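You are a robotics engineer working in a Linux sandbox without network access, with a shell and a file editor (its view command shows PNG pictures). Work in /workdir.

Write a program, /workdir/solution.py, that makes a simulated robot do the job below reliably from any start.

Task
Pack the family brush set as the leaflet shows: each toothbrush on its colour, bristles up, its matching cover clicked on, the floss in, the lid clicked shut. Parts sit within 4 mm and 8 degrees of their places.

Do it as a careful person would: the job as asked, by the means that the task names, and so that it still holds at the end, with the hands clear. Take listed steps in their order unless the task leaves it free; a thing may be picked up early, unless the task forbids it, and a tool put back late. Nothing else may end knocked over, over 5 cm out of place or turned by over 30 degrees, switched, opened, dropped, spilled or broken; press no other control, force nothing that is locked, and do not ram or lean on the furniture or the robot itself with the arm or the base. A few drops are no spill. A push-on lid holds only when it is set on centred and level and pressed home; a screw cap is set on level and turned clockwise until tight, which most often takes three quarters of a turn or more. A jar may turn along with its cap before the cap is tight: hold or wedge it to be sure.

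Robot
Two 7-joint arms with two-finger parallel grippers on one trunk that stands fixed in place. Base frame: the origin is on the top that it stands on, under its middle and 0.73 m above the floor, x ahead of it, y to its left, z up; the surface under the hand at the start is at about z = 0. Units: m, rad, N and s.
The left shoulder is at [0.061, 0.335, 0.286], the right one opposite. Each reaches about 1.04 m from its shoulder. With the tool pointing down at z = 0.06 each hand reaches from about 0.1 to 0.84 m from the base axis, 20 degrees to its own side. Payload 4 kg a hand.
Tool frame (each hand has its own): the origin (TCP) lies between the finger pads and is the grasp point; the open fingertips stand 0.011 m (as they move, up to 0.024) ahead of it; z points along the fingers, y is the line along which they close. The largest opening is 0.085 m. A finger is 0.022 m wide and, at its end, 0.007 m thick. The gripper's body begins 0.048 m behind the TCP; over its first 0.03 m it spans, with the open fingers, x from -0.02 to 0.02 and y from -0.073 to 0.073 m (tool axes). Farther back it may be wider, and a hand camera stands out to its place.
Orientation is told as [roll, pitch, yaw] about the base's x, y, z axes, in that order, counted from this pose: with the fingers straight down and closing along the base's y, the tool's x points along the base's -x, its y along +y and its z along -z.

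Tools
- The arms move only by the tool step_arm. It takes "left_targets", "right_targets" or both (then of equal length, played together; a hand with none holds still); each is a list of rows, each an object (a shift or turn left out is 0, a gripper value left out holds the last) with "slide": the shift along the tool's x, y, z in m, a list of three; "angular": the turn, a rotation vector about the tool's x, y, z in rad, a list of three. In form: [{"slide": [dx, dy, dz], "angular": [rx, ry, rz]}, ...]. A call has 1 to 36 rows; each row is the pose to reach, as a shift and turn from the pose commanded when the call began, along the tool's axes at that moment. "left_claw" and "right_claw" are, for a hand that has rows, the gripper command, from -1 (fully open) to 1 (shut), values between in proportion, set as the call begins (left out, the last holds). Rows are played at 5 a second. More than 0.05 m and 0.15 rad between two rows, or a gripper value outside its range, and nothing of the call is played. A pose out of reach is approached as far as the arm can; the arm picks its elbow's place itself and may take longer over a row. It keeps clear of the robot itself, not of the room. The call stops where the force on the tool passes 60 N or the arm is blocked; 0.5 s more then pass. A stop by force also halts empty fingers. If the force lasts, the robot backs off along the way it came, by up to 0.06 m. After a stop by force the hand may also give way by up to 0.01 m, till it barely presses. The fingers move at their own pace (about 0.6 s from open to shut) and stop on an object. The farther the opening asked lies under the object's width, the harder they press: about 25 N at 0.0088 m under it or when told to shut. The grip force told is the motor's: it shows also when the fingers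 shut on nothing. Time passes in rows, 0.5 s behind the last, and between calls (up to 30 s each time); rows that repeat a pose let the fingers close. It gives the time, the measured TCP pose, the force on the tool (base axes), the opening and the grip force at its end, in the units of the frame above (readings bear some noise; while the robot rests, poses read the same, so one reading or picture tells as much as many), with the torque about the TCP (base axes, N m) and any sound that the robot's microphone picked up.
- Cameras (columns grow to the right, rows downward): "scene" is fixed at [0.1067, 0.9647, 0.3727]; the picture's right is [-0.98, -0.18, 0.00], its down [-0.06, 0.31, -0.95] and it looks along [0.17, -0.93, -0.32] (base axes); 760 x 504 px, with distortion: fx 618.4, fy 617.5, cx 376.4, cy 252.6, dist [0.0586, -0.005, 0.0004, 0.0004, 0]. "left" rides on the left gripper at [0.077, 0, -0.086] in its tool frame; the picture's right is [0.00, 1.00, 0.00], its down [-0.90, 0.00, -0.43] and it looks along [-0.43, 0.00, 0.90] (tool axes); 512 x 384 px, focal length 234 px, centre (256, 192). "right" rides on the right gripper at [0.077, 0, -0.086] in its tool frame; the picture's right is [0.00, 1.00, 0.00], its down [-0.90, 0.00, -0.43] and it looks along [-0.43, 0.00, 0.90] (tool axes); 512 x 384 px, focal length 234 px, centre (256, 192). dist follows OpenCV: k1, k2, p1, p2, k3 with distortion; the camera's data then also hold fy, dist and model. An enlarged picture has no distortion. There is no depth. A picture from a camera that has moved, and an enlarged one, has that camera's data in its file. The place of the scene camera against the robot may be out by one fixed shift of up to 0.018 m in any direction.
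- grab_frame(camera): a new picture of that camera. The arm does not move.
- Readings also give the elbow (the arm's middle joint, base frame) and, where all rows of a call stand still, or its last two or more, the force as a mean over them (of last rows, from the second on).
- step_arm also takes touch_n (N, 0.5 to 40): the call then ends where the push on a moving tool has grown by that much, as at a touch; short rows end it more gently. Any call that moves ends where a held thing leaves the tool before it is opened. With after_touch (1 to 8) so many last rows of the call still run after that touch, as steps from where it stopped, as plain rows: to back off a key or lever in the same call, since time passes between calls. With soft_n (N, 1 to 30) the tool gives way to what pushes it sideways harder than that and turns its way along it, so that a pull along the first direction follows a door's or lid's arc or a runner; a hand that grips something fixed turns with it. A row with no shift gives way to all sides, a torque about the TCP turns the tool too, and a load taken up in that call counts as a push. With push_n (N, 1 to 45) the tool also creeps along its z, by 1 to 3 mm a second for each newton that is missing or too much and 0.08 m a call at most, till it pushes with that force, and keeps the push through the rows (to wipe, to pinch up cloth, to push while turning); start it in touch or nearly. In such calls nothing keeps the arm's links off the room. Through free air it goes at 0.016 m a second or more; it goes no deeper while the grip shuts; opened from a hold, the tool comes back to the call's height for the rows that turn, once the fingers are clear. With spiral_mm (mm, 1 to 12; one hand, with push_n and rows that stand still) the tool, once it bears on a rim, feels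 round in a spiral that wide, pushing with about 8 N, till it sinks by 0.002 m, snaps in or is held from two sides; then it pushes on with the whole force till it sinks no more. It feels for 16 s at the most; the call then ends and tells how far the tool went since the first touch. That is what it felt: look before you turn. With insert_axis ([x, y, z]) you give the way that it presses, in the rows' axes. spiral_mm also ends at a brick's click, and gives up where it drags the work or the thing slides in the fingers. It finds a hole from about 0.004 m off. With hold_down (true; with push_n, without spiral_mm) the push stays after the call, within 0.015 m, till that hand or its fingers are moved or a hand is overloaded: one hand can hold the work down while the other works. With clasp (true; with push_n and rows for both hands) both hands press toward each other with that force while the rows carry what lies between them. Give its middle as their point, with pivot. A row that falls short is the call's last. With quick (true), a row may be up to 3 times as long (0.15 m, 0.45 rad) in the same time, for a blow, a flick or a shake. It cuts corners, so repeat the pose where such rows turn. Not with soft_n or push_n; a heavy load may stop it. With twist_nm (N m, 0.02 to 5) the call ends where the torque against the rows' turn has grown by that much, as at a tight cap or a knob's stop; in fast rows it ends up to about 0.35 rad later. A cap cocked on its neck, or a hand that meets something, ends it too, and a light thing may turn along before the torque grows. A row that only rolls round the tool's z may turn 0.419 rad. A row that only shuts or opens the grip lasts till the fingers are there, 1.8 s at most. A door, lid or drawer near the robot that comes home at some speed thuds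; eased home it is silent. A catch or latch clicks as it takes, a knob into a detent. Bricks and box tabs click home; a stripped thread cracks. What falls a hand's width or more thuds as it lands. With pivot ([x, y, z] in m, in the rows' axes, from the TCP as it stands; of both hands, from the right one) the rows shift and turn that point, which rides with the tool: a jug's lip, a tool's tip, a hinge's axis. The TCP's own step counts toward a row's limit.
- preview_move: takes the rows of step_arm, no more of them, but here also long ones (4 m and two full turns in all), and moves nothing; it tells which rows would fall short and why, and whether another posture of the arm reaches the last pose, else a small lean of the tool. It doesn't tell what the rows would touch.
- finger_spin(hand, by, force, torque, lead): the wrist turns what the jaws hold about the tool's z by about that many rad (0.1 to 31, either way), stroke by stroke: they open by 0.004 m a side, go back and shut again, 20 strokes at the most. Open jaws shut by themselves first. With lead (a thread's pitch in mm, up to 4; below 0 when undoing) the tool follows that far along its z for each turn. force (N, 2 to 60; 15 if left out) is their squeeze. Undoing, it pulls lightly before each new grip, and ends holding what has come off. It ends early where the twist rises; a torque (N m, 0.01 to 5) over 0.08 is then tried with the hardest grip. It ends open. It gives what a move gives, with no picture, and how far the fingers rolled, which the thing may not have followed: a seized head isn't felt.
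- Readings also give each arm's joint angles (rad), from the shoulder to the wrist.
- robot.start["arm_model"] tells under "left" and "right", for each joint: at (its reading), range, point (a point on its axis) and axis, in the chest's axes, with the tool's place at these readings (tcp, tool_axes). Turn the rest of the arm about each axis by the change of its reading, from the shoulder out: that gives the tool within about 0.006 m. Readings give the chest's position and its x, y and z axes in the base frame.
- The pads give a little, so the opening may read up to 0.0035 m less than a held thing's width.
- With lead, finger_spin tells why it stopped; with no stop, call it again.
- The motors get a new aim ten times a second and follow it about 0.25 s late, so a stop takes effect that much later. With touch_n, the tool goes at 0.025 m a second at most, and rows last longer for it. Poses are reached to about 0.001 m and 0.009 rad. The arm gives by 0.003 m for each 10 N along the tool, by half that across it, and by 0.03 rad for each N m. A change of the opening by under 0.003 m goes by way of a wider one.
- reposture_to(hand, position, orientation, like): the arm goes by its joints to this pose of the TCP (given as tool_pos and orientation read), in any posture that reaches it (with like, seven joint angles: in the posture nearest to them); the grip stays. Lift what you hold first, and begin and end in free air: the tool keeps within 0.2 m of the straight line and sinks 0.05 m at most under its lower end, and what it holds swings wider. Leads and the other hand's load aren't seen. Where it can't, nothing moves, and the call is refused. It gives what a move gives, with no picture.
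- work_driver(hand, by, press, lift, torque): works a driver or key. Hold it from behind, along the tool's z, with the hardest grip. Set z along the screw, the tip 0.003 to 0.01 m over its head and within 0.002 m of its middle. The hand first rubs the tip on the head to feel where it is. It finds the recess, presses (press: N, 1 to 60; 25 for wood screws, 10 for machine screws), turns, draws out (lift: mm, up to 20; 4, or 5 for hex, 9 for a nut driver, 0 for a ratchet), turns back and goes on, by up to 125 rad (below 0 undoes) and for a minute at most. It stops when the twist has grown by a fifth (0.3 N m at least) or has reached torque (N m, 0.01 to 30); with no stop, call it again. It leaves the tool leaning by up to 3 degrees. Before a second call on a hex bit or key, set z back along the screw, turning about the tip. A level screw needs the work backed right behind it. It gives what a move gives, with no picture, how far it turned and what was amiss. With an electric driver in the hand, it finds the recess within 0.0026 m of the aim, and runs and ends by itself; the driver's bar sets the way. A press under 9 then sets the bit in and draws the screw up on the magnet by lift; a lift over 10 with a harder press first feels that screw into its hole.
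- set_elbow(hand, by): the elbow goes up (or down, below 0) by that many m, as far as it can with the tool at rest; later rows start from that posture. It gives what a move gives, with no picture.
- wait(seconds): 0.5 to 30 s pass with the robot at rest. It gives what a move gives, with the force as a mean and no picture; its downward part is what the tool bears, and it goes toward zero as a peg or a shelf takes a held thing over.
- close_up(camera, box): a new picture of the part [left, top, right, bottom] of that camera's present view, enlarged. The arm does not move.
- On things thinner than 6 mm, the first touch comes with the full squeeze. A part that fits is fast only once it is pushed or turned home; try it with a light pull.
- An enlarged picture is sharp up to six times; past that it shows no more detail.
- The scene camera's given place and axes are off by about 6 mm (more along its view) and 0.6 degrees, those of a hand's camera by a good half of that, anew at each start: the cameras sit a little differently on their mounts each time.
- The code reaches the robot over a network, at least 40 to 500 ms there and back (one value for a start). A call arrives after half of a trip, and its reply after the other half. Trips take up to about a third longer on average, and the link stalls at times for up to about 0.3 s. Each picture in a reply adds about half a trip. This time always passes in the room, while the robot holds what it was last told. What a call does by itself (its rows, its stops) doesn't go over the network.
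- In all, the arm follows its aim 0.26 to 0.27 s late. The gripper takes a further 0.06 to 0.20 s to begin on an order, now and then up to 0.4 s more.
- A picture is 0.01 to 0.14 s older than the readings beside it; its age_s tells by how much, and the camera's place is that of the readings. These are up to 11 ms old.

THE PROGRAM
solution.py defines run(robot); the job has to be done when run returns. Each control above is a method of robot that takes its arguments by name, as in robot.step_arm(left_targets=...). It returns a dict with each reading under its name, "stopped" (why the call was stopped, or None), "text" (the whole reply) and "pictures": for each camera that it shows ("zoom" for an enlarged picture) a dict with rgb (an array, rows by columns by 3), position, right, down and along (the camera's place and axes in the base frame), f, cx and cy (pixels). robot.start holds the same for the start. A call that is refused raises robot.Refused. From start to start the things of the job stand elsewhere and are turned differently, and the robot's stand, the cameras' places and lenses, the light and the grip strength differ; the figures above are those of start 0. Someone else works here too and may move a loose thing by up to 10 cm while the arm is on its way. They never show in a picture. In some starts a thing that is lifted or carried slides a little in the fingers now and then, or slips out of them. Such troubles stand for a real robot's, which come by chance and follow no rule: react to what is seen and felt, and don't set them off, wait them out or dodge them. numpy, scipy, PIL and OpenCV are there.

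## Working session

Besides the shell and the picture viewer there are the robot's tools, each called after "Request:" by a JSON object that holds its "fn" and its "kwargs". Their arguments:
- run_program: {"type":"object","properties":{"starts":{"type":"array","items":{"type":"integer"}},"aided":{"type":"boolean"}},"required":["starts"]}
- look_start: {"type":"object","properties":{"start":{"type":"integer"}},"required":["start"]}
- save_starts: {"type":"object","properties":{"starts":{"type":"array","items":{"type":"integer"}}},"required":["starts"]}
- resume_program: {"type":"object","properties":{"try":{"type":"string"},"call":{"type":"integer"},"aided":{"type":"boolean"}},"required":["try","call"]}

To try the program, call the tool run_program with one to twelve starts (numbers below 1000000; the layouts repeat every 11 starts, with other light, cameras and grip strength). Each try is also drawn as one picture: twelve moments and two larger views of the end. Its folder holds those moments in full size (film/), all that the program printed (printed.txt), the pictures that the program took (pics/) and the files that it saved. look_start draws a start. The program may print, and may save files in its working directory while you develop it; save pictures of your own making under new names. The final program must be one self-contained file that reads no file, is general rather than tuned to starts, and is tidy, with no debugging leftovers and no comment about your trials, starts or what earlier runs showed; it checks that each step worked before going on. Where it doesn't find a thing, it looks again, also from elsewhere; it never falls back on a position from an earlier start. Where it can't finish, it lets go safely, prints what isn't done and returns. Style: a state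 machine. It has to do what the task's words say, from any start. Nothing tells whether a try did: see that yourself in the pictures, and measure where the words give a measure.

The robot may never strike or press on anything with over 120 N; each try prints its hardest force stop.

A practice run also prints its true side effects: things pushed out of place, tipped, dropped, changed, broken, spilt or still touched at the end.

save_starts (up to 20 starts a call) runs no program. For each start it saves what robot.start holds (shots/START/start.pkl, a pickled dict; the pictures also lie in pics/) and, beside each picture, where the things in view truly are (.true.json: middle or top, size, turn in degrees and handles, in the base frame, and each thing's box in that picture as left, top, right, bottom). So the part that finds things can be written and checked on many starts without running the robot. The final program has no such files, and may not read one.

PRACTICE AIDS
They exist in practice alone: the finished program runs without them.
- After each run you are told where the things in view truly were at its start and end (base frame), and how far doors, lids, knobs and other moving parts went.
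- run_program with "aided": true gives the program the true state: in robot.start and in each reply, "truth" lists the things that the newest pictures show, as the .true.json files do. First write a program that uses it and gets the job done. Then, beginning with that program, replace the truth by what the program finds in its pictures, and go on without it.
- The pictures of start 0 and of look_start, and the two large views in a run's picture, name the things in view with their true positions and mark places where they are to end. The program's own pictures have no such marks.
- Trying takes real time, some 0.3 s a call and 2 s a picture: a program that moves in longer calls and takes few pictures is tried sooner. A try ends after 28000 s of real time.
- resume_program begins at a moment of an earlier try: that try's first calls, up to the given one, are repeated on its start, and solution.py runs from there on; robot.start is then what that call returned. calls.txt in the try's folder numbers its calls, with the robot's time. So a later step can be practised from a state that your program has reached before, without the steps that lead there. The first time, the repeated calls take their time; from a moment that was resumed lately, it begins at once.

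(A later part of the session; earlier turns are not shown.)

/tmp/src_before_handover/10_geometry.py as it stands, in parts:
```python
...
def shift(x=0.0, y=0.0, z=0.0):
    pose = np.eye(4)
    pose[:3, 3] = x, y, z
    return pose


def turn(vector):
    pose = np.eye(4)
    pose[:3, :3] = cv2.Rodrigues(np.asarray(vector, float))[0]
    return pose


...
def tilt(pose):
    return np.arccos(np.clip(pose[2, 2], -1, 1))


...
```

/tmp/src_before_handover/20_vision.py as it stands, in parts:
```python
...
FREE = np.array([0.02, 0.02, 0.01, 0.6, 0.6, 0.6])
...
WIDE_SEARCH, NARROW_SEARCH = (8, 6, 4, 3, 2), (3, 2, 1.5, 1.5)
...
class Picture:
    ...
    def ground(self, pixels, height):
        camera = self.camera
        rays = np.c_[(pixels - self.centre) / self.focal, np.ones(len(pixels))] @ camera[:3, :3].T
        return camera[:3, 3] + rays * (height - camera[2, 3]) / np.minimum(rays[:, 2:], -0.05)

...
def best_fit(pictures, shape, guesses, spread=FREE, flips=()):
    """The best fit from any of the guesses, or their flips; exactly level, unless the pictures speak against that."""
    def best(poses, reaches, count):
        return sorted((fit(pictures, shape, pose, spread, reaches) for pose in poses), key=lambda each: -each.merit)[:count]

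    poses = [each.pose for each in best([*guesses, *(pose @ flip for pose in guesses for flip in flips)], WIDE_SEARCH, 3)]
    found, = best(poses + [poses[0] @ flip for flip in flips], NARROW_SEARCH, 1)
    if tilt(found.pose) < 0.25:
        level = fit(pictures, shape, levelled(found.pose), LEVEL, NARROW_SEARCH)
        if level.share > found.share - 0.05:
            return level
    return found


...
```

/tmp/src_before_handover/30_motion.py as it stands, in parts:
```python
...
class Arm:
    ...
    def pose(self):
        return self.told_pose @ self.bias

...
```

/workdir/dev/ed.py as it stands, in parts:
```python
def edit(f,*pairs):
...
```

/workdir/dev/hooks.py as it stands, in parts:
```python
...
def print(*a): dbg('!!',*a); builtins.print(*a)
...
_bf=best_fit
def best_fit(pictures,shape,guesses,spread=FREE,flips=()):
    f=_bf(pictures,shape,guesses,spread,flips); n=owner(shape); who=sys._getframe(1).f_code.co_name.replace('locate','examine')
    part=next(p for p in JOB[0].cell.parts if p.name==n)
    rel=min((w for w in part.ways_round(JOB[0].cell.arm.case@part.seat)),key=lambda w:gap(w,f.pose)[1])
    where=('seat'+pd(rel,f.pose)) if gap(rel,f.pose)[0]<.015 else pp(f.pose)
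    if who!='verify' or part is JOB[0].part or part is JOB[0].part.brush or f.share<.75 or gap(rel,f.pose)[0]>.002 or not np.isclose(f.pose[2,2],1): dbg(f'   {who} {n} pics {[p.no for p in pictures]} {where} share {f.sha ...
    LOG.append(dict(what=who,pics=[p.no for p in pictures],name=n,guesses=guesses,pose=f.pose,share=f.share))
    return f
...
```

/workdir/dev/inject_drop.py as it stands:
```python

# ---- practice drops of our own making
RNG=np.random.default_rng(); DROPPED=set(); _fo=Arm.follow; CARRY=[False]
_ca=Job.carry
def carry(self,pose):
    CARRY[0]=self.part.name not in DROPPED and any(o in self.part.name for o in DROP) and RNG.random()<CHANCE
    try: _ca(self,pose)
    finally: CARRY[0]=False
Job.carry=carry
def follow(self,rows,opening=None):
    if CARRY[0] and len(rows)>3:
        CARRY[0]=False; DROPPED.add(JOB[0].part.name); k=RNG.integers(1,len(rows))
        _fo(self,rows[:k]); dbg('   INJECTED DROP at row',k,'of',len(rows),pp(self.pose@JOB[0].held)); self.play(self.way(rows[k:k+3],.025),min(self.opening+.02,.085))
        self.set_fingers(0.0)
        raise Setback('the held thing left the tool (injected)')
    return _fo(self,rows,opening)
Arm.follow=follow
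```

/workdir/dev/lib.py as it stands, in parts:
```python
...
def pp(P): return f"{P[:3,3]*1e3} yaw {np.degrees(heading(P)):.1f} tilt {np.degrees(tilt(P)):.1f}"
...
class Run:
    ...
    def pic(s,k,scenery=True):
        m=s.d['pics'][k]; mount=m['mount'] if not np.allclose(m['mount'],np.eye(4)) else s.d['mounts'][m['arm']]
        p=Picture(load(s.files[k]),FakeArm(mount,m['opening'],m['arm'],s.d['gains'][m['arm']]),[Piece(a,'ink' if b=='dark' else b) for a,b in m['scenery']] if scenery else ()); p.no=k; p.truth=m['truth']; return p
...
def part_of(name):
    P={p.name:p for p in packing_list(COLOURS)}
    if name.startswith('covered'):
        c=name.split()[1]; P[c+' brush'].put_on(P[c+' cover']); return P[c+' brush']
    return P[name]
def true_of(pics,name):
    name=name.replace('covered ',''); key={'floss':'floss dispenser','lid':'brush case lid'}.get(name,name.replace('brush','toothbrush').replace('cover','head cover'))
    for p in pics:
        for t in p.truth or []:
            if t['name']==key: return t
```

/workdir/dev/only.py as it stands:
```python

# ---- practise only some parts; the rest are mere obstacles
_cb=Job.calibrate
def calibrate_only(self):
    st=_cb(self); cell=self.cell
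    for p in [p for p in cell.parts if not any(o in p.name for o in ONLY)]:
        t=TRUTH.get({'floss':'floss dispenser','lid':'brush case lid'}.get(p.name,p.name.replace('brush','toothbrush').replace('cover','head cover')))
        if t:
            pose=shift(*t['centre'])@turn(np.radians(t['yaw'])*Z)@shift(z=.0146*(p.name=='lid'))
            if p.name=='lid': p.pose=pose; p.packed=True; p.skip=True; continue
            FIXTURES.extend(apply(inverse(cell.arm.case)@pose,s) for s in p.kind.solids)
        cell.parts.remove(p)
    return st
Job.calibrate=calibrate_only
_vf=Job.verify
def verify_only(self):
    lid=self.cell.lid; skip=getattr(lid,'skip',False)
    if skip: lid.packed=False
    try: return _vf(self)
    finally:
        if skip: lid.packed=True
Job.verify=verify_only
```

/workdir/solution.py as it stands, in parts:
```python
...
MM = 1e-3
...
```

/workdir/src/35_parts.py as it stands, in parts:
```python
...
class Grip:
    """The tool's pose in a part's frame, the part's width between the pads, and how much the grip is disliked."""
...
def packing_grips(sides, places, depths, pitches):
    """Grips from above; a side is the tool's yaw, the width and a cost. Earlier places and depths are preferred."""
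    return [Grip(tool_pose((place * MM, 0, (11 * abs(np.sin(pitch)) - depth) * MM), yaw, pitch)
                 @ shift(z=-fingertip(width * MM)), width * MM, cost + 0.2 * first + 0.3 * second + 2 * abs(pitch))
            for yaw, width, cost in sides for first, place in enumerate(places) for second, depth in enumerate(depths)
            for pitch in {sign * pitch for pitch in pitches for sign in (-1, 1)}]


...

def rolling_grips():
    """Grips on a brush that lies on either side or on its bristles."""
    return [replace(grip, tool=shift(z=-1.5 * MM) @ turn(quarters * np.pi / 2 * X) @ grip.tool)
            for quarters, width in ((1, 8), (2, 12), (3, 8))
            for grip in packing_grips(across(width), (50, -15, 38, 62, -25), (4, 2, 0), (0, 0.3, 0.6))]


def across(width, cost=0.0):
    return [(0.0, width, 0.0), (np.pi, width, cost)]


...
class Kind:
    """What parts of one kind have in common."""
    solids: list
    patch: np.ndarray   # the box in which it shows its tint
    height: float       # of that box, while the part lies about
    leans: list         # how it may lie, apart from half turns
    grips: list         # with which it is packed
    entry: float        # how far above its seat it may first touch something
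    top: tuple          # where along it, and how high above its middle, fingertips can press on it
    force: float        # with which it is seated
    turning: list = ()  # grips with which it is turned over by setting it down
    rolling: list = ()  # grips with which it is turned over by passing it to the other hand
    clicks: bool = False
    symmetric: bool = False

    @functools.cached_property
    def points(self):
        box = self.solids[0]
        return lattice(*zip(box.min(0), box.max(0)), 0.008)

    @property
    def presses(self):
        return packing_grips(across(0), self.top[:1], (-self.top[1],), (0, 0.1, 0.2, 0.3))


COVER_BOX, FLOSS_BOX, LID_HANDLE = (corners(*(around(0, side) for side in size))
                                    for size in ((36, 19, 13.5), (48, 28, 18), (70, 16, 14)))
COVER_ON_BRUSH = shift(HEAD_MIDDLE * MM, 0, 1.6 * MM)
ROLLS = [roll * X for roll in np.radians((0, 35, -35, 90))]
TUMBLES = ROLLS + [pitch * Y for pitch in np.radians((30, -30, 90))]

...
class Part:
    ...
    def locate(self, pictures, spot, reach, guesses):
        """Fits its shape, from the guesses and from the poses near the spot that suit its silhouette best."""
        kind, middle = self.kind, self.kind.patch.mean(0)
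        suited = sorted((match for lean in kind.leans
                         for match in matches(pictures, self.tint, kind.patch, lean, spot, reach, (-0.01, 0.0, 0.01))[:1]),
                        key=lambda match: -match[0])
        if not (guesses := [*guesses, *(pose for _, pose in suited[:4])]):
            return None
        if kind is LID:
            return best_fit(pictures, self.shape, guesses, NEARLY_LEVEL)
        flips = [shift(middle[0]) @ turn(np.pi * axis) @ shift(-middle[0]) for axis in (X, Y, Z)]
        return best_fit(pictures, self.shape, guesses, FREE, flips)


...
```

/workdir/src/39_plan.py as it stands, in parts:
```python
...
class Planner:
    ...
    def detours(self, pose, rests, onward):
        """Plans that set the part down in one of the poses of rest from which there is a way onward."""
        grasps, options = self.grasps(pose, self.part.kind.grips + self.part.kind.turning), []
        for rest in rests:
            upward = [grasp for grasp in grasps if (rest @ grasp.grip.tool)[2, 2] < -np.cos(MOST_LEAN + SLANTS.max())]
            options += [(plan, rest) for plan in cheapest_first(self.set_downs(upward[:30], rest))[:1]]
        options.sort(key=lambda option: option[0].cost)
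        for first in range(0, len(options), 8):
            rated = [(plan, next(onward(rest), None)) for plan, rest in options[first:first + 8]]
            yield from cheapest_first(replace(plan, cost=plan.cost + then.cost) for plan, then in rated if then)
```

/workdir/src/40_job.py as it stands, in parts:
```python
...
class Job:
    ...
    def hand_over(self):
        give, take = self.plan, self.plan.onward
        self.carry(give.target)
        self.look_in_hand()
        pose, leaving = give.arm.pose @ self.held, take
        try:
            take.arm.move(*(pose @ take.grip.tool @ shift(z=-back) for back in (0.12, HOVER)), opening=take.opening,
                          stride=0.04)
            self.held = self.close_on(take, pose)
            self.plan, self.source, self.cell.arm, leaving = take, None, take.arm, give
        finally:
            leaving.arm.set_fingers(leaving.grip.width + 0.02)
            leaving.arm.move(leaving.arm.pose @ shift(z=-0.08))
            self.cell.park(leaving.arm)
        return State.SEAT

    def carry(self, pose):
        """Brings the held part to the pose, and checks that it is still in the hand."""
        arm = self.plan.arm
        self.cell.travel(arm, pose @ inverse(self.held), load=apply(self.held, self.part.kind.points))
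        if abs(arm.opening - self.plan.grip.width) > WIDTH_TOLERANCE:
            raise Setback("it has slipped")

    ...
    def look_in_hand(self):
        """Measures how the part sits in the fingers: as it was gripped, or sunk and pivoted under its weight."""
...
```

View /tmp/m.png

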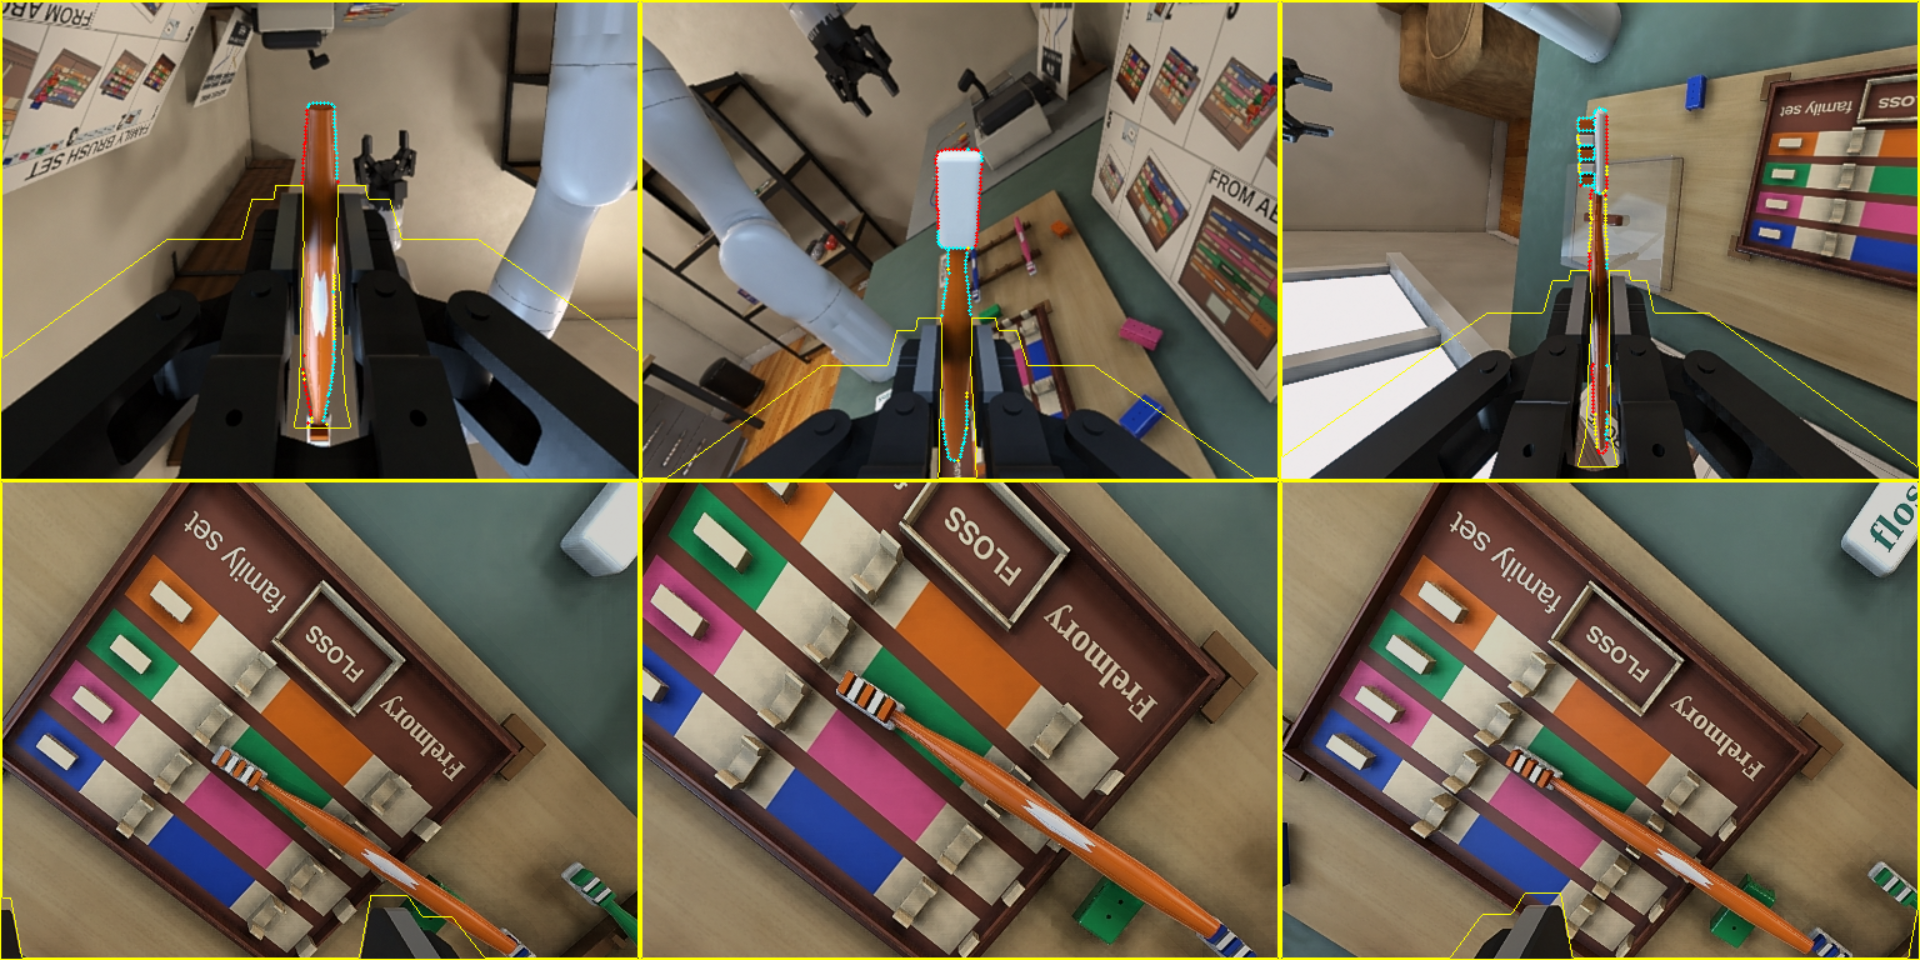

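```bash
cd /workdir; cat /tmp/t1.py; cat > /tmp/b1.py <<'EOF'
from lib import *
from multiprocessing import Pool
np.set_printoptions(precision=1)
def work(job):
    n,st,i=job; r=Run(n,st); l=r.log[i]; pics=[r.pic(k) for k in l['pics']]; t=true_of(pics,l['name']); part=part_of(l['name'])
    if not t: return
    c=np.array(t['centre'])
    # the spot examined: middle of the pictures
    g=np.mean([p.ground(np.array([[255.5,191.5]]),part.kind.height)[0] for p in pics],0)
    if np.linalg.norm(g[:2]-c[:2])>.07: return
    t0=time.process_time(); f=part.locate(pics,np.r_[g[:2],part.kind.height],.6*np.ptp(part.kind.patch[:,0])+.025,[]); t0=time.process_time()-t0
    e=np.linalg.norm(f.pose[:3,3]-c)*1e3; dt=np.degrees(tilt(f.pose))-t['tilt']
    return (n,st,l['name'],l['pics'][0],t['tilt'],round(e,1),round(dt),round(f.share,2),f.sought,round(t0,1)), e>3.5 or abs(dt)>12 or f.share<.7
jobs=[]
for d in sorted(sum((glob.glob(f'/workdir/runs/{n}_*') for n in sys.argv[1:]),[])):
    n,st=int(d.split('/')[-1][:3]),int(d.split('start')[1]); r=Run(n,st); seen=set()
    for i,l in enumerate(r.log):
        if l['what']=='examine' and 'brush' in l['name']:
            t=true_of([type('P',(),dict(truth=r.d['pics'][k]['truth'])) for k in l['pics']],l['name'])
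            if t and (t['tilt']>0 or n>25) and (key:=(l['name'],tuple(np.round(t['centre'],2)),t['tilt']//5)) not in seen: seen.add(key); jobs.append((n,st,i))
with Pool(os.cpu_count() if (os:=__import__('os')) else 1) if 0 else Pool(4) as P: R=[x for x in P.map(work,jobs) if x]
for a,bad in R:
    if bad: print(a)
print(sum(b for a,b in R),'bad of',len(R),'time',np.mean([a[-1] for a,b in R]))
EOF
nproc; time ./py /tmp/b1.py 024 025
```

```text
from lib import *
rng=np.random.default_rng(0)
n=int(sys.argv[1]); bad=0; tot=0; T=0
for st in map(int,sys.argv[2:]):
    r=Run(n,st)
    for l in [l for l in r.log if l['what']=='examine']:
        ps=[r.pic(k) for k in l['pics']]; part=part_of(l['name']); t=true_of(ps,l['name'])
        if not t: continue
        c=np.array(t['centre']); mid=np.mean([p.ground(np.array([[256,192.]]),part.kind.height)[0] for p in ps],0)
        reach=.6*np.ptp(part.kind.patch[:,0])+.025
        if np.linalg.norm(mid[:2]-c[:2])>reach*.7: continue
        t0=time.time(); f=part.locate(ps,mid,reach,[]); T+=time.time()-t0; tot+=1
        ok=f and np.linalg.norm((f.pose[:3,3]-c)[:2])<.003 and abs(np.degrees(tilt(f.pose))-t['tilt'])<8 and f.share>.75
        if not ok or f.share<l['share']-.04 or l['share']<.7: print(n,st,l['name'],l['pics'][0],'OK ' if ok else 'BAD',f and pp(f.pose),f and round(f.share,2),'was',round(l['share'],2),c*1e3,t['yaw'],t['tilt'])
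print(tot,T/tot)
2
(25, 1, 'orange brush', 33, 7, np.float64(2.8), 165, 0.86, 582, 2.5)
(25, 3, 'green brush', 51, 6, np.float64(29.0), 0, 0.76, 469, 2.5)
(25, 3, 'pink brush', 63, 40, np.float64(28.3), -3, 0.78, 394, 2.4)
3 bad of 13 time 2.4923076923076914
real	0m18.901s
user	0m34.467s
sys	0m0.438s
```

```bash
cd /workdir; cat > /tmp/b2.py <<'EOF'
from lib import *
np.set_printoptions(precision=1)
_f=fit
def fit(pictures,shape,guess,spread=FREE,reaches=WIDE_SEARCH+NARROW_SEARCH,axes=None):
    f=_f(pictures,shape,guess,spread,reaches,axes); print('  ',len(reaches),pp(guess),'->',pp(f.pose),f.hits,f.sought,f.merit); return f
import lib; lib.fit=fit
for st,k in ((1,33),(3,51)):
    r=Run(25,st); l=next(l for l in r.log if l['pics'][0]==k); pics=[r.pic(k) for k in l['pics']]; t=true_of(pics,l['name']); part=part_of(l['name']); print(t['centre'],t['yaw'],t['tilt'])
    g=np.mean([p.ground(np.array([[255.5,191.5]]),part.kind.height)[0] for p in pics],0)
    f=part.locate(pics,np.r_[g[:2],part.kind.height],.6*np.ptp(part.kind.patch[:,0])+.025,[])
    print('from truth'); fit(pics,part.shape,shift(*t['centre'])@turn(np.radians(t['yaw']+180)*Z))
EOF
./py /tmp/b2.py
```

```text
[0.277, 0.246, 0.03] -83.0 7
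   5 [281.2 222.4  25. ] yaw 98.2 tilt 0.0 -> [279.4 227.7  29.2] yaw 97.0 tilt 7.4 349 773 -75
   5 [277.  219.6  34.8] yaw 93.8 tilt 35.0 -> [279.4 227.7  29.4] yaw 97.1 tilt 8.4 360 787 -67
   5 [278.2 219.7  34.8] yaw 93.8 tilt 35.0 -> [279.4 227.8  29.4] yaw 97.0 tilt 7.1 350 777 -77
   5 [282.2 217.4  24. ] yaw 98.2 tilt 90.0 -> [280.9 228.2  30.1] yaw 97.2 tilt 68.3 102 642 -438
   5 [281.2 222.4  25. ] yaw 98.2 tilt 180.0 -> [279.4 231.2  26.3] yaw 97.2 tilt 170.4 319 568 70
   5 [277.2 250.1  25. ] yaw -81.8 tilt 180.0 -> [276.6 248.6  29.3] yaw -83.2 tilt 168.6 262 635 -111
   5 [277.2 250.1  25. ] yaw -81.8 tilt 0.0 -> [277.  248.5  31.3] yaw -82.9 tilt 5.8 311 839 -217
   5 [277.  219.6  34.8] yaw 93.8 tilt 145.0 -> [279.2 232.8  26.3] yaw 97.1 tilt 170.0 345 586 104
   5 [275.2 247.6  34.8] yaw -86.2 tilt 145.0 -> [276.4 256.9  28.5] yaw -83.1 tilt 165.3 265 619 -89
   5 [275.2 247.6  34.8] yaw -86.2 tilt 35.0 -> [277.  248.4  31.2] yaw -83.2 tilt 6.1 319 826 -188
   5 [278.2 219.7  34.8] yaw 93.8 tilt 145.0 -> [278.9 234.5  26.3] yaw 97.0 tilt 171.2 360 592 128
   5 [276.3 247.7  34.8] yaw -86.2 tilt 145.0 -> [276.5 249.   29.5] yaw -83.2 tilt 167.1 264 633 -105
   5 [276.3 247.7  34.8] yaw -86.2 tilt 35.0 -> [277.  248.4  31.6] yaw -82.9 tilt 5.7 314 842 -214
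   5 [282.2 217.4  24. ] yaw 98.2 tilt 90.0 -> [276.6 227.5  32.2] yaw 97.1 tilt 98.3 202 681 -277
   5 [278.2 245.1  24. ] yaw -81.8 tilt 90.0 -> [277.2 248.4  30. ] yaw -84.3 tilt 105.6 222 679 -235
   5 [278.2 245.1  24. ] yaw -81.8 tilt 90.0 -> [277.1 248.   31.2] yaw -81.6 tilt 91.7 231 706 -244
   4 [278.9 234.5  26.3] yaw 97.0 tilt 171.2 -> [277.5 244.7  27.6] yaw 96.9 tilt 172.3 502 582 422
   4 [279.2 232.8  26.3] yaw 97.1 tilt 170.0 -> [277.5 244.5  27.6] yaw 96.9 tilt 172.2 503 586 420
   4 [279.4 231.2  26.3] yaw 97.2 tilt 170.4 -> [277.8 242.8  27.2] yaw 96.9 tilt 171.8 480 576 384
   4 [278.9 234.5  26.3] yaw 97.0 tilt 8.8 -> [278.4 236.5  30. ] yaw 97.0 tilt 7.4 541 805 277
   4 [275.5 262.1  29.8] yaw -83.0 tilt 8.8 -> [274.8 267.   32.6] yaw -83.1 tilt 4.7 401 769 33
   4 [275.5 262.1  29.8] yaw -83.0 tilt 171.2 -> [274.8 266.4  29.9] yaw -83.9 tilt 171.9 295 595 -5
from truth
   9 [277. 246.  30.] yaw 97.0 tilt 0.0 -> [277.4 245.   30.5] yaw 96.9 tilt 7.4 750 823 677
[0.259, 0.095, 0.026] -81.0 6
   5 [262.   68.8  25. ] yaw 98.2 tilt 0.0 -> [262.8  69.5  27.4] yaw 99.1 tilt 4.7 285 829 -259
   5 [263.   71.5  24. ] yaw 98.2 tilt 90.0 -> [263.   78.   27.6] yaw 97.5 tilt 73.5 182 636 -272
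   5 [261.5  68.7  24.8] yaw 98.2 tilt 35.0 -> [262.9  69.5  27.1] yaw 99.3 tilt 4.6 268 789 -253
   5 [262.6  68.9  24.8] yaw 98.2 tilt 35.0 -> [262.9  69.5  27.3] yaw 99.0 tilt 8.2 252 787 -283
   5 [262.   68.8  25. ] yaw 98.2 tilt 180.0 -> [262.   70.1  24.4] yaw 98.8 tilt 160.6 246 590 -98
   5 [258.   96.5  25. ] yaw -81.8 tilt 180.0 -> [256.2 106.4  21.2] yaw -80.9 tilt 155.5 209 425 -7
   5 [258.   96.5  25. ] yaw -81.8 tilt 0.0 -> [256.6 108.8  24. ] yaw -80.8 tilt 4.6 243 551 -65
   5 [263.   71.5  24. ] yaw 98.2 tilt 90.0 -> [261.2  77.6  26.1] yaw 97.8 tilt 102.6 224 639 -191
   5 [259.   99.2  24. ] yaw -81.8 tilt 90.0 -> [258.1  97.9  23.8] yaw -82.5 tilt 91.1 174 456 -108
   5 [259.   99.2  24. ] yaw -81.8 tilt 90.0 -> [257.7 110.5  26.2] yaw -81.2 tilt 72.0 172 480 -136
   5 [261.5  68.7  24.8] yaw 98.2 tilt 145.0 -> [263.4  70.2  24. ] yaw 99.3 tilt 158.6 245 582 -92
   5 [257.4  96.5  24.8] yaw -81.8 tilt 145.0 -> [257.8 105.8  21.6] yaw -81.2 tilt 157.2 201 429 -27
   5 [257.4  96.5  24.8] yaw -81.8 tilt 35.0 -> [257.5 102.1  22.7] yaw -82.5 tilt 67.5 172 503 -159
   5 [262.6  68.9  24.8] yaw 98.2 tilt 145.0 -> [262.   70.   24.8] yaw 98.8 tilt 158.0 240 585 -105
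   5 [258.6  96.6  24.8] yaw -81.8 tilt 145.0 -> [255.6 110.2  20.8] yaw -80.8 tilt 154.2 223 440 6
   5 [258.6  96.6  24.8] yaw -81.8 tilt 35.0 -> [255.6 115.9  22.8] yaw -80.9 tilt 16.0 243 491 -5
   4 [255.6 110.2  20.8] yaw -80.8 tilt 154.2 -> [254.4 117.4  19.8] yaw -81.0 tilt 153.5 235 399 71
   4 [255.6 115.9  22.8] yaw -80.9 tilt 16.0 -> [254.3 123.3  21.6] yaw -81.0 tilt 5.7 356 469 243
   4 [256.2 106.4  21.2] yaw -80.9 tilt 155.5 -> [254.5 116.8  20.4] yaw -80.5 tilt 155.1 253 429 77
   4 [255.6 110.2  20.8] yaw -80.8 tilt 25.8 -> [255.1 117.6  22.6] yaw -80.6 tilt 5.5 303 521 85
   4 [260.1  82.6  22.5] yaw 99.2 tilt 25.8 -> [260.1  85.7  26.1] yaw 98.8 tilt 6.7 463 781 145
   4 [260.1  82.6  22.5] yaw 99.2 tilt 154.2 -> [259.2  88.8  22.6] yaw 98.7 tilt 160.9 379 539 219
   4 [254.3 123.3  21.6] yaw -81.0 tilt 0.0 -> [254.  123.7  23.3] yaw -80.3 tilt 0.0 274 454 94
from truth
   9 [259.  95.  26.] yaw 99.0 tilt 0.0 -> [258.8  94.2  25.2] yaw 98.8 tilt 7.0 629 726 532
```

```bash
cd /workdir; cat > /tmp/e5.py <<'EOF'
from ed import edit
edit('src/20_vision.py',(('def best_fit(','    if tilt(found.pose) < 0.25'),'''def best_fit(pictures, shape, guesses, spread=FREE, variations=()):
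    """The best fit from the guesses or their variations; exactly level, unless the pictures speak against that."""
    def best(poses, reaches):
        return sorted((fit(pictures, shape, pose, spread, reaches) for pose in poses), key=lambda each: -each.merit)

    rough = best([*guesses, *(pose @ flip for pose in guesses for flip in variations[:3])], WIDE_SEARCH)
    found = best([each.pose for each in rough[:3]], NARROW_SEARCH)[0]
    for _ in range(4 if variations else 0):
        rival = best([found.pose @ variation for variation in variations], (4, *NARROW_SEARCH))[0]
        if rival.merit < found.merit + 0.03 * found.sought:
            break
        found = rival
'''))
edit('src/35_parts.py',('''        flips = [shift(middle[0]) @ turn(np.pi * axis) @ shift(-middle[0]) for axis in (X, Y, Z)]
        return best_fit(pictures, self.shape, guesses, FREE, flips)
''','''        return best_fit(pictures, self.shape, guesses, FREE, kind.variations)
'''),("        kind, middle = self.kind, self.kind.patch.mean(0)\n","        kind = self.kind\n"),
('''    @property
    def presses(self):''','''    @property
    def variations(self):
        """Moves that change its silhouette little: the three half turns, quarter rolls, and shifts along it."""
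        middle, length = self.patch.mean(0), np.ptp(self.patch[:, 0])
        turns = [turn(np.pi * axis) for axis in (X, Y, Z, X / 2, -X / 2)]
        return [*(shift(*middle) @ each @ shift(*-middle) for each in turns),
                *(shift(share * length) for share in (-0.12, -0.06, 0.06, 0.12))]

    @property
    def presses(self):'''),
("    turning: list = ()  #","    turning: tuple = ()  #"),("    rolling: list = ()  #","    rolling: tuple = ()  #"),
("    grips: list         #","    grips: list          #"))
edit('src/39_plan.py',("self.part.kind.grips + self.part.kind.turning","[*self.part.kind.grips, *self.part.kind.turning]"))
edit('src/40_job.py',('''        self.carry(give.target)
        self.look_in_hand()
''','''        self.carry(give.target)
'''))
edit('dev/hooks.py',("def best_fit(pictures,shape,guesses,spread=FREE,flips=()):","def best_fit(pictures,shape,guesses,spread=FREE,flips=()):"))
EOF
./py /tmp/e5.py; sed -i 's/Pool(4)/Pool(2)/' /tmp/b1.py; time ./py /tmp/b1.py 024 025
```

```text
0 bad of 13 time 2.8923076923076922
real	0m20.950s
user	0m39.341s
sys	0m0.322s
```

```bash
cd /workdir; cat > /tmp/e6.py <<'EOF'
from ed import edit
edit('src/35_parts.py',(('def rolling_grips():','def across('),'''def rolling_grips():
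    """Grips on a brush whose bristles point sideways or down; those that miss its flat faces are a last resort."""
    return [Grip(shift(z=-1.5 * MM) @ turn(roll * X) @ grip.tool, grip.width, grip.cost + 2 * abs(np.sin(2 * roll)))
            for roll in np.radians(np.arange(60, 301, 30))
            for grip in packing_grips(across(12 * abs(np.cos(roll)) + 8 * abs(np.sin(roll))),
                                      (50, -15, 38, 62, -25), (4, 2, 0), (0, 0.3, 0.6))]


'''))
EOF
./py /tmp/e6.py; ./build; cat dev/only.py dev/inject_drop.py >> solution.py; echo "ONLY=['brush']; DROP=['brush']; CHANCE=1" >> solution.py; python -m py_compile solution.py; (./py /tmp/t1.py 19 11 12 13 14 15 16 17 18 19 20 21 > /tmp/t1.out 2>&1 &)
```

```text
(no output)
```

Request:
{"fn": "run_program", "kwargs": {"starts": [0,1,4,5], "aided": true}}

```text
start 0: the program ran to its end; ended at 697 s after 497 calls; force stops 0; side effects: none; picture: runs/026_start0/film.png
truly, at the start (base frame, m): blue toothbrush middle [0.265, 0.429, 0.026], turned -90.0 degrees; pink toothbrush middle [0.365, 0.429, 0.026], turned -90.0 degrees; green toothbrush middle [0.215, 0.429, 0.026], turned -90.0 degrees; orange toothbrush middle [0.315, 0.429, 0.026], turned -90.0 degrees; floss dispenser middle [0.433, 0.367, 0.019], turned -70.0 degrees; blue head cover middle [0.149, 0.122, 0.01], turned 140.0 degrees; pink head cover middle [0.456, 0.17, 0.015], turned 127.0 degrees; green head cover middle [0.417, 0.235, 0.017], turned 87.0 degrees; orange head cover middle [0.164, 0.023, 0.015], turned 177.0 degrees; brush case lid middle [0.345, -0.161, 0.032], turned 28.0 degrees; brush case middle [0.275, 0.17, 0.019], turned -90.0 degrees; brush set board middle [0.31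, 0.17, 0.012], turned -90.0 degrees; brush set leaflet middle [0.606, 0.216, 0.133], turned -87.0 degrees
truly, at the end (base frame, m): blue toothbrush middle [0.338, 0.169, 0.026], turned -90.0 degrees; pink toothbrush middle [0.308, 0.171, 0.026], turned -90.0 degrees; green toothbrush middle [0.278, 0.17, 0.026], turned -90.0 degrees; orange toothbrush middle [0.248, 0.17, 0.026], turned -90.0 degrees; floss dispenser middle [0.433, 0.367, 0.019], turned -70.0 degrees; blue head cover middle [0.149, 0.122, 0.01], turned 140.0 degrees; pink head cover middle [0.456, 0.17, 0.015], turned 127.0 degrees; green head cover middle [0.417, 0.235, 0.017], turned 87.0 degrees; orange head cover middle [0.164, 0.023, 0.015], turned 177.0 degrees; brush case lid middle [0.345, -0.161, 0.032], turned 28.0 degrees
Could not put it in its place and press it home (orange brush): the held thing left the tool (injected)
Could not put it in its place and press it home (green brush): the held thing left the tool (injected)
Could not put it in its place and press it home (pink brush): the held thing left the tool (injected)
Could not put it in its place and press it home (blue brush): the held thing left the tool (injected)
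Could not take it (blue brush): the fingers closed to 8.5 mm
Could not pass it to the other hand (blue brush): stopped in row 7 (left hand): the held thing left the tool; the commanded pose is now the measured one
Could not take it (blue brush): the fingers closed to 8.5 mm
Could not take it (blue brush): the fingers closed to 9.2 mm
The set is packed and the lid has clicked shut.

start 1: the program ran to its end; ended at 500 s after 395 calls; force stops 0; side effects: none; picture: runs/026_start1/film.png
truly, at the start (base frame, m): blue toothbrush middle [0.265, 0.429, 0.026], turned -90.0 degrees; pink toothbrush middle [0.365, 0.429, 0.026], turned -90.0 degrees; green toothbrush middle [0.215, 0.429, 0.026], turned -90.0 degrees; orange toothbrush middle [0.315, 0.429, 0.026], turned -90.0 degrees; floss dispenser middle [0.085, 0.231, 0.009], turned -175.0 degrees; blue head cover middle [0.42, 0.084, 0.017], turned 29.0 degrees; pink head cover middle [0.455, 0.171, 0.015], turned 133.0 degrees; green head cover middle [0.281, 0.304, 0.017], turned -176.0 degrees; orange head cover middle [0.428, 0.422, 0.017], turned 103.0 degrees; brush case lid middle [0.331, -0.159, 0.032], turned 30.0 degrees; brush set leaflet middle [0.603, 0.283, 0.133], turned -88.0 degrees; brush set board middle [0.31, 0.17, 0.012], turned -90.0 degrees; brush case middle [0.275, 0.17, 0.019], turned -90.0 degrees; slip printer middle [0.425, 0.94, 0.064], turned -90.0 degrees
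truly, at the end (base frame, m): blue toothbrush middle [0.339, 0.172, 0.026], turned -90.0 degrees; pink toothbrush middle [0.309, 0.169, 0.026], turned -90.0 degrees; green toothbrush middle [0.278, 0.169, 0.026], turned -90.0 degrees; orange toothbrush middle [0.248, 0.17, 0.026], turned -90.0 degrees; floss dispenser middle [0.085, 0.231, 0.009], turned -175.0 degrees; blue head cover middle [0.42, 0.084, 0.017], turned 29.0 degrees; pink head cover middle [0.455, 0.171, 0.015], turned 133.0 degrees; green head cover middle [0.281, 0.304, 0.017], turned -176.0 degrees; orange head cover middle [0.428, 0.422, 0.017], turned 103.0 degrees; brush case lid middle [0.331, -0.159, 0.032], turned 30.0 degrees
Could not put it in its place and press it home (orange brush): the held thing left the tool (injected)
Could not put it in its place and press it home (green brush): the held thing left the tool (injected)
Could not put it in its place and press it home (pink brush): the held thing left the tool (injected)
Could not put it in its place and press it home (blue brush): the held thing left the tool (injected)
The set is packed and the lid has clicked shut.

start 4: the program ran to its end; ended at 644 s after 515 calls; force stops 0; side effects: none; picture: runs/026_start4/film.png
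truly, at the start (base frame, m): blue toothbrush middle [0.265, 0.329, 0.026], turned -90.0 degrees; pink toothbrush middle [0.365, 0.329, 0.026], turned -90.0 degrees; green toothbrush middle [0.215, 0.329, 0.026], turned -90.0 degrees; orange toothbrush middle [0.315, 0.329, 0.026], turned -90.0 degrees; floss dispenser middle [0.413, 0.322, 0.019], turned -21.0 degrees; blue head cover middle [0.184, -0.071, 0.017], turned 43.0 degrees; pink head cover middle [0.41, 0.134, 0.017], turned -144.0 degrees; green head cover middle [0.399, -0.046, 0.017], turned -47.0 degrees; orange head cover middle [0.428, 0.073, 0.017], turned -22.0 degrees; brush case lid middle [0.331, -0.205, 0.032], turned 104.0 degrees; brush set leaflet middle [0.606, 0.052, 0.133], turned -91.0 degrees; brush case middle [0.275, 0.07, 0.019], turned -90.0 degrees; brush set board middle [0.31, 0.07, 0.012], turned -90.0 degrees; slip printer middle [0.425, 0.84, 0.064], turned -90.0 degrees
truly, at the end (base frame, m): blue toothbrush middle [0.339, 0.069, 0.026], turned -90.0 degrees; pink toothbrush middle [0.309, 0.07, 0.026], turned -90.0 degrees; green toothbrush middle [0.278, 0.07, 0.026], turned -90.0 degrees; orange toothbrush middle [0.248, 0.07, 0.026], turned -90.0 degrees; floss dispenser middle [0.413, 0.322, 0.019], turned -21.0 degrees; blue head cover middle [0.184, -0.071, 0.017], turned 43.0 degrees; pink head cover middle [0.41, 0.134, 0.017], turned -144.0 degrees; green head cover middle [0.399, -0.046, 0.017], turned -47.0 degrees; orange head cover middle [0.428, 0.073, 0.017], turned -22.0 degrees; brush case lid middle [0.331, -0.205, 0.032], turned 104.0 degrees; blue plug middle [0.258, 0.772, 0.006], turned -90.0 degrees; slip printer middle [0.425, 0.84, 0.064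], turned -90.0 degrees
Could not put it in its place and press it home (orange brush): the held thing left the tool (injected)
Could not put it in its place and press it home (green brush): the held thing left the tool (injected)
Could not put it in its place and press it home (pink brush): the held thing left the tool (injected)
Could not put it in its place and press it home (pink brush): it cannot be made out in the hand
Could not put it in its place and press it home (blue brush): the held thing left the tool (injected)
The set is packed and the lid has clicked shut.

start 5: the program ran to its end; ended at 485 s after 398 calls; force stops 0; side effects: none; picture: runs/026_start5/film.png
truly, at the start (base frame, m): blue toothbrush middle [0.265, 0.329, 0.026], turned -90.0 degrees; pink toothbrush middle [0.365, 0.329, 0.026], turned -90.0 degrees; green toothbrush middle [0.215, 0.329, 0.026], turned -90.0 degrees; orange toothbrush middle [0.315, 0.329, 0.026], turned -90.0 degrees; floss dispenser middle [0.161, 0.242, 0.017], turned -150.0 degrees; pink head cover middle [0.181, 0.354, 0.017], turned -69.0 degrees; green head cover middle [0.334, 0.209, 0.017], turned -13.0 degrees; orange head cover middle [0.466, 0.192, 0.011], turned -65.0 degrees; brush case lid middle [0.36, -0.22, 0.032], turned -85.0 degrees; brush set board middle [0.31, 0.07, 0.012], turned -90.0 degrees; brush case middle [0.275, 0.07, 0.019], turned -90.0 degrees; brush set leaflet middle [0.61, 0.059, 0.133], turned -90.0 degrees; slip printer middle [0.425, 0.84, 0.064], turned -90.0 degrees; blue plug middle [0.258, 0.772, 0.006], turned -90.0 degrees
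truly, at the end (base frame, m): blue toothbrush middle [0.338, 0.068, 0.026], turned -90.0 degrees; pink toothbrush middle [0.308, 0.07, 0.026], turned -90.0 degrees; green toothbrush middle [0.278, 0.069, 0.026], turned -90.0 degrees; orange toothbrush middle [0.248, 0.07, 0.026], turned -90.0 degrees; floss dispenser middle [0.161, 0.242, 0.017], turned -150.0 degrees; blue head cover middle [0.187, -0.12, 0.017], turned 5.0 degrees; pink head cover middle [0.181, 0.354, 0.017], turned -69.0 degrees; green head cover middle [0.334, 0.209, 0.017], turned -13.0 degrees; orange head cover middle [0.466, 0.192, 0.011], turned -65.0 degrees; brush case lid middle [0.36, -0.22, 0.032], turned -85.0 degrees
Could not put it in its place and press it home (orange brush): the held thing left the tool (injected)
Could not put it in its place and press it home (green brush): the held thing left the tool (injected)
Could not put it in its place and press it home (pink brush): the held thing left the tool (injected)
Could not put it in its place and press it home (blue brush): the held thing left the tool (injected)
The set is packed and the lid has clicked shut.
```

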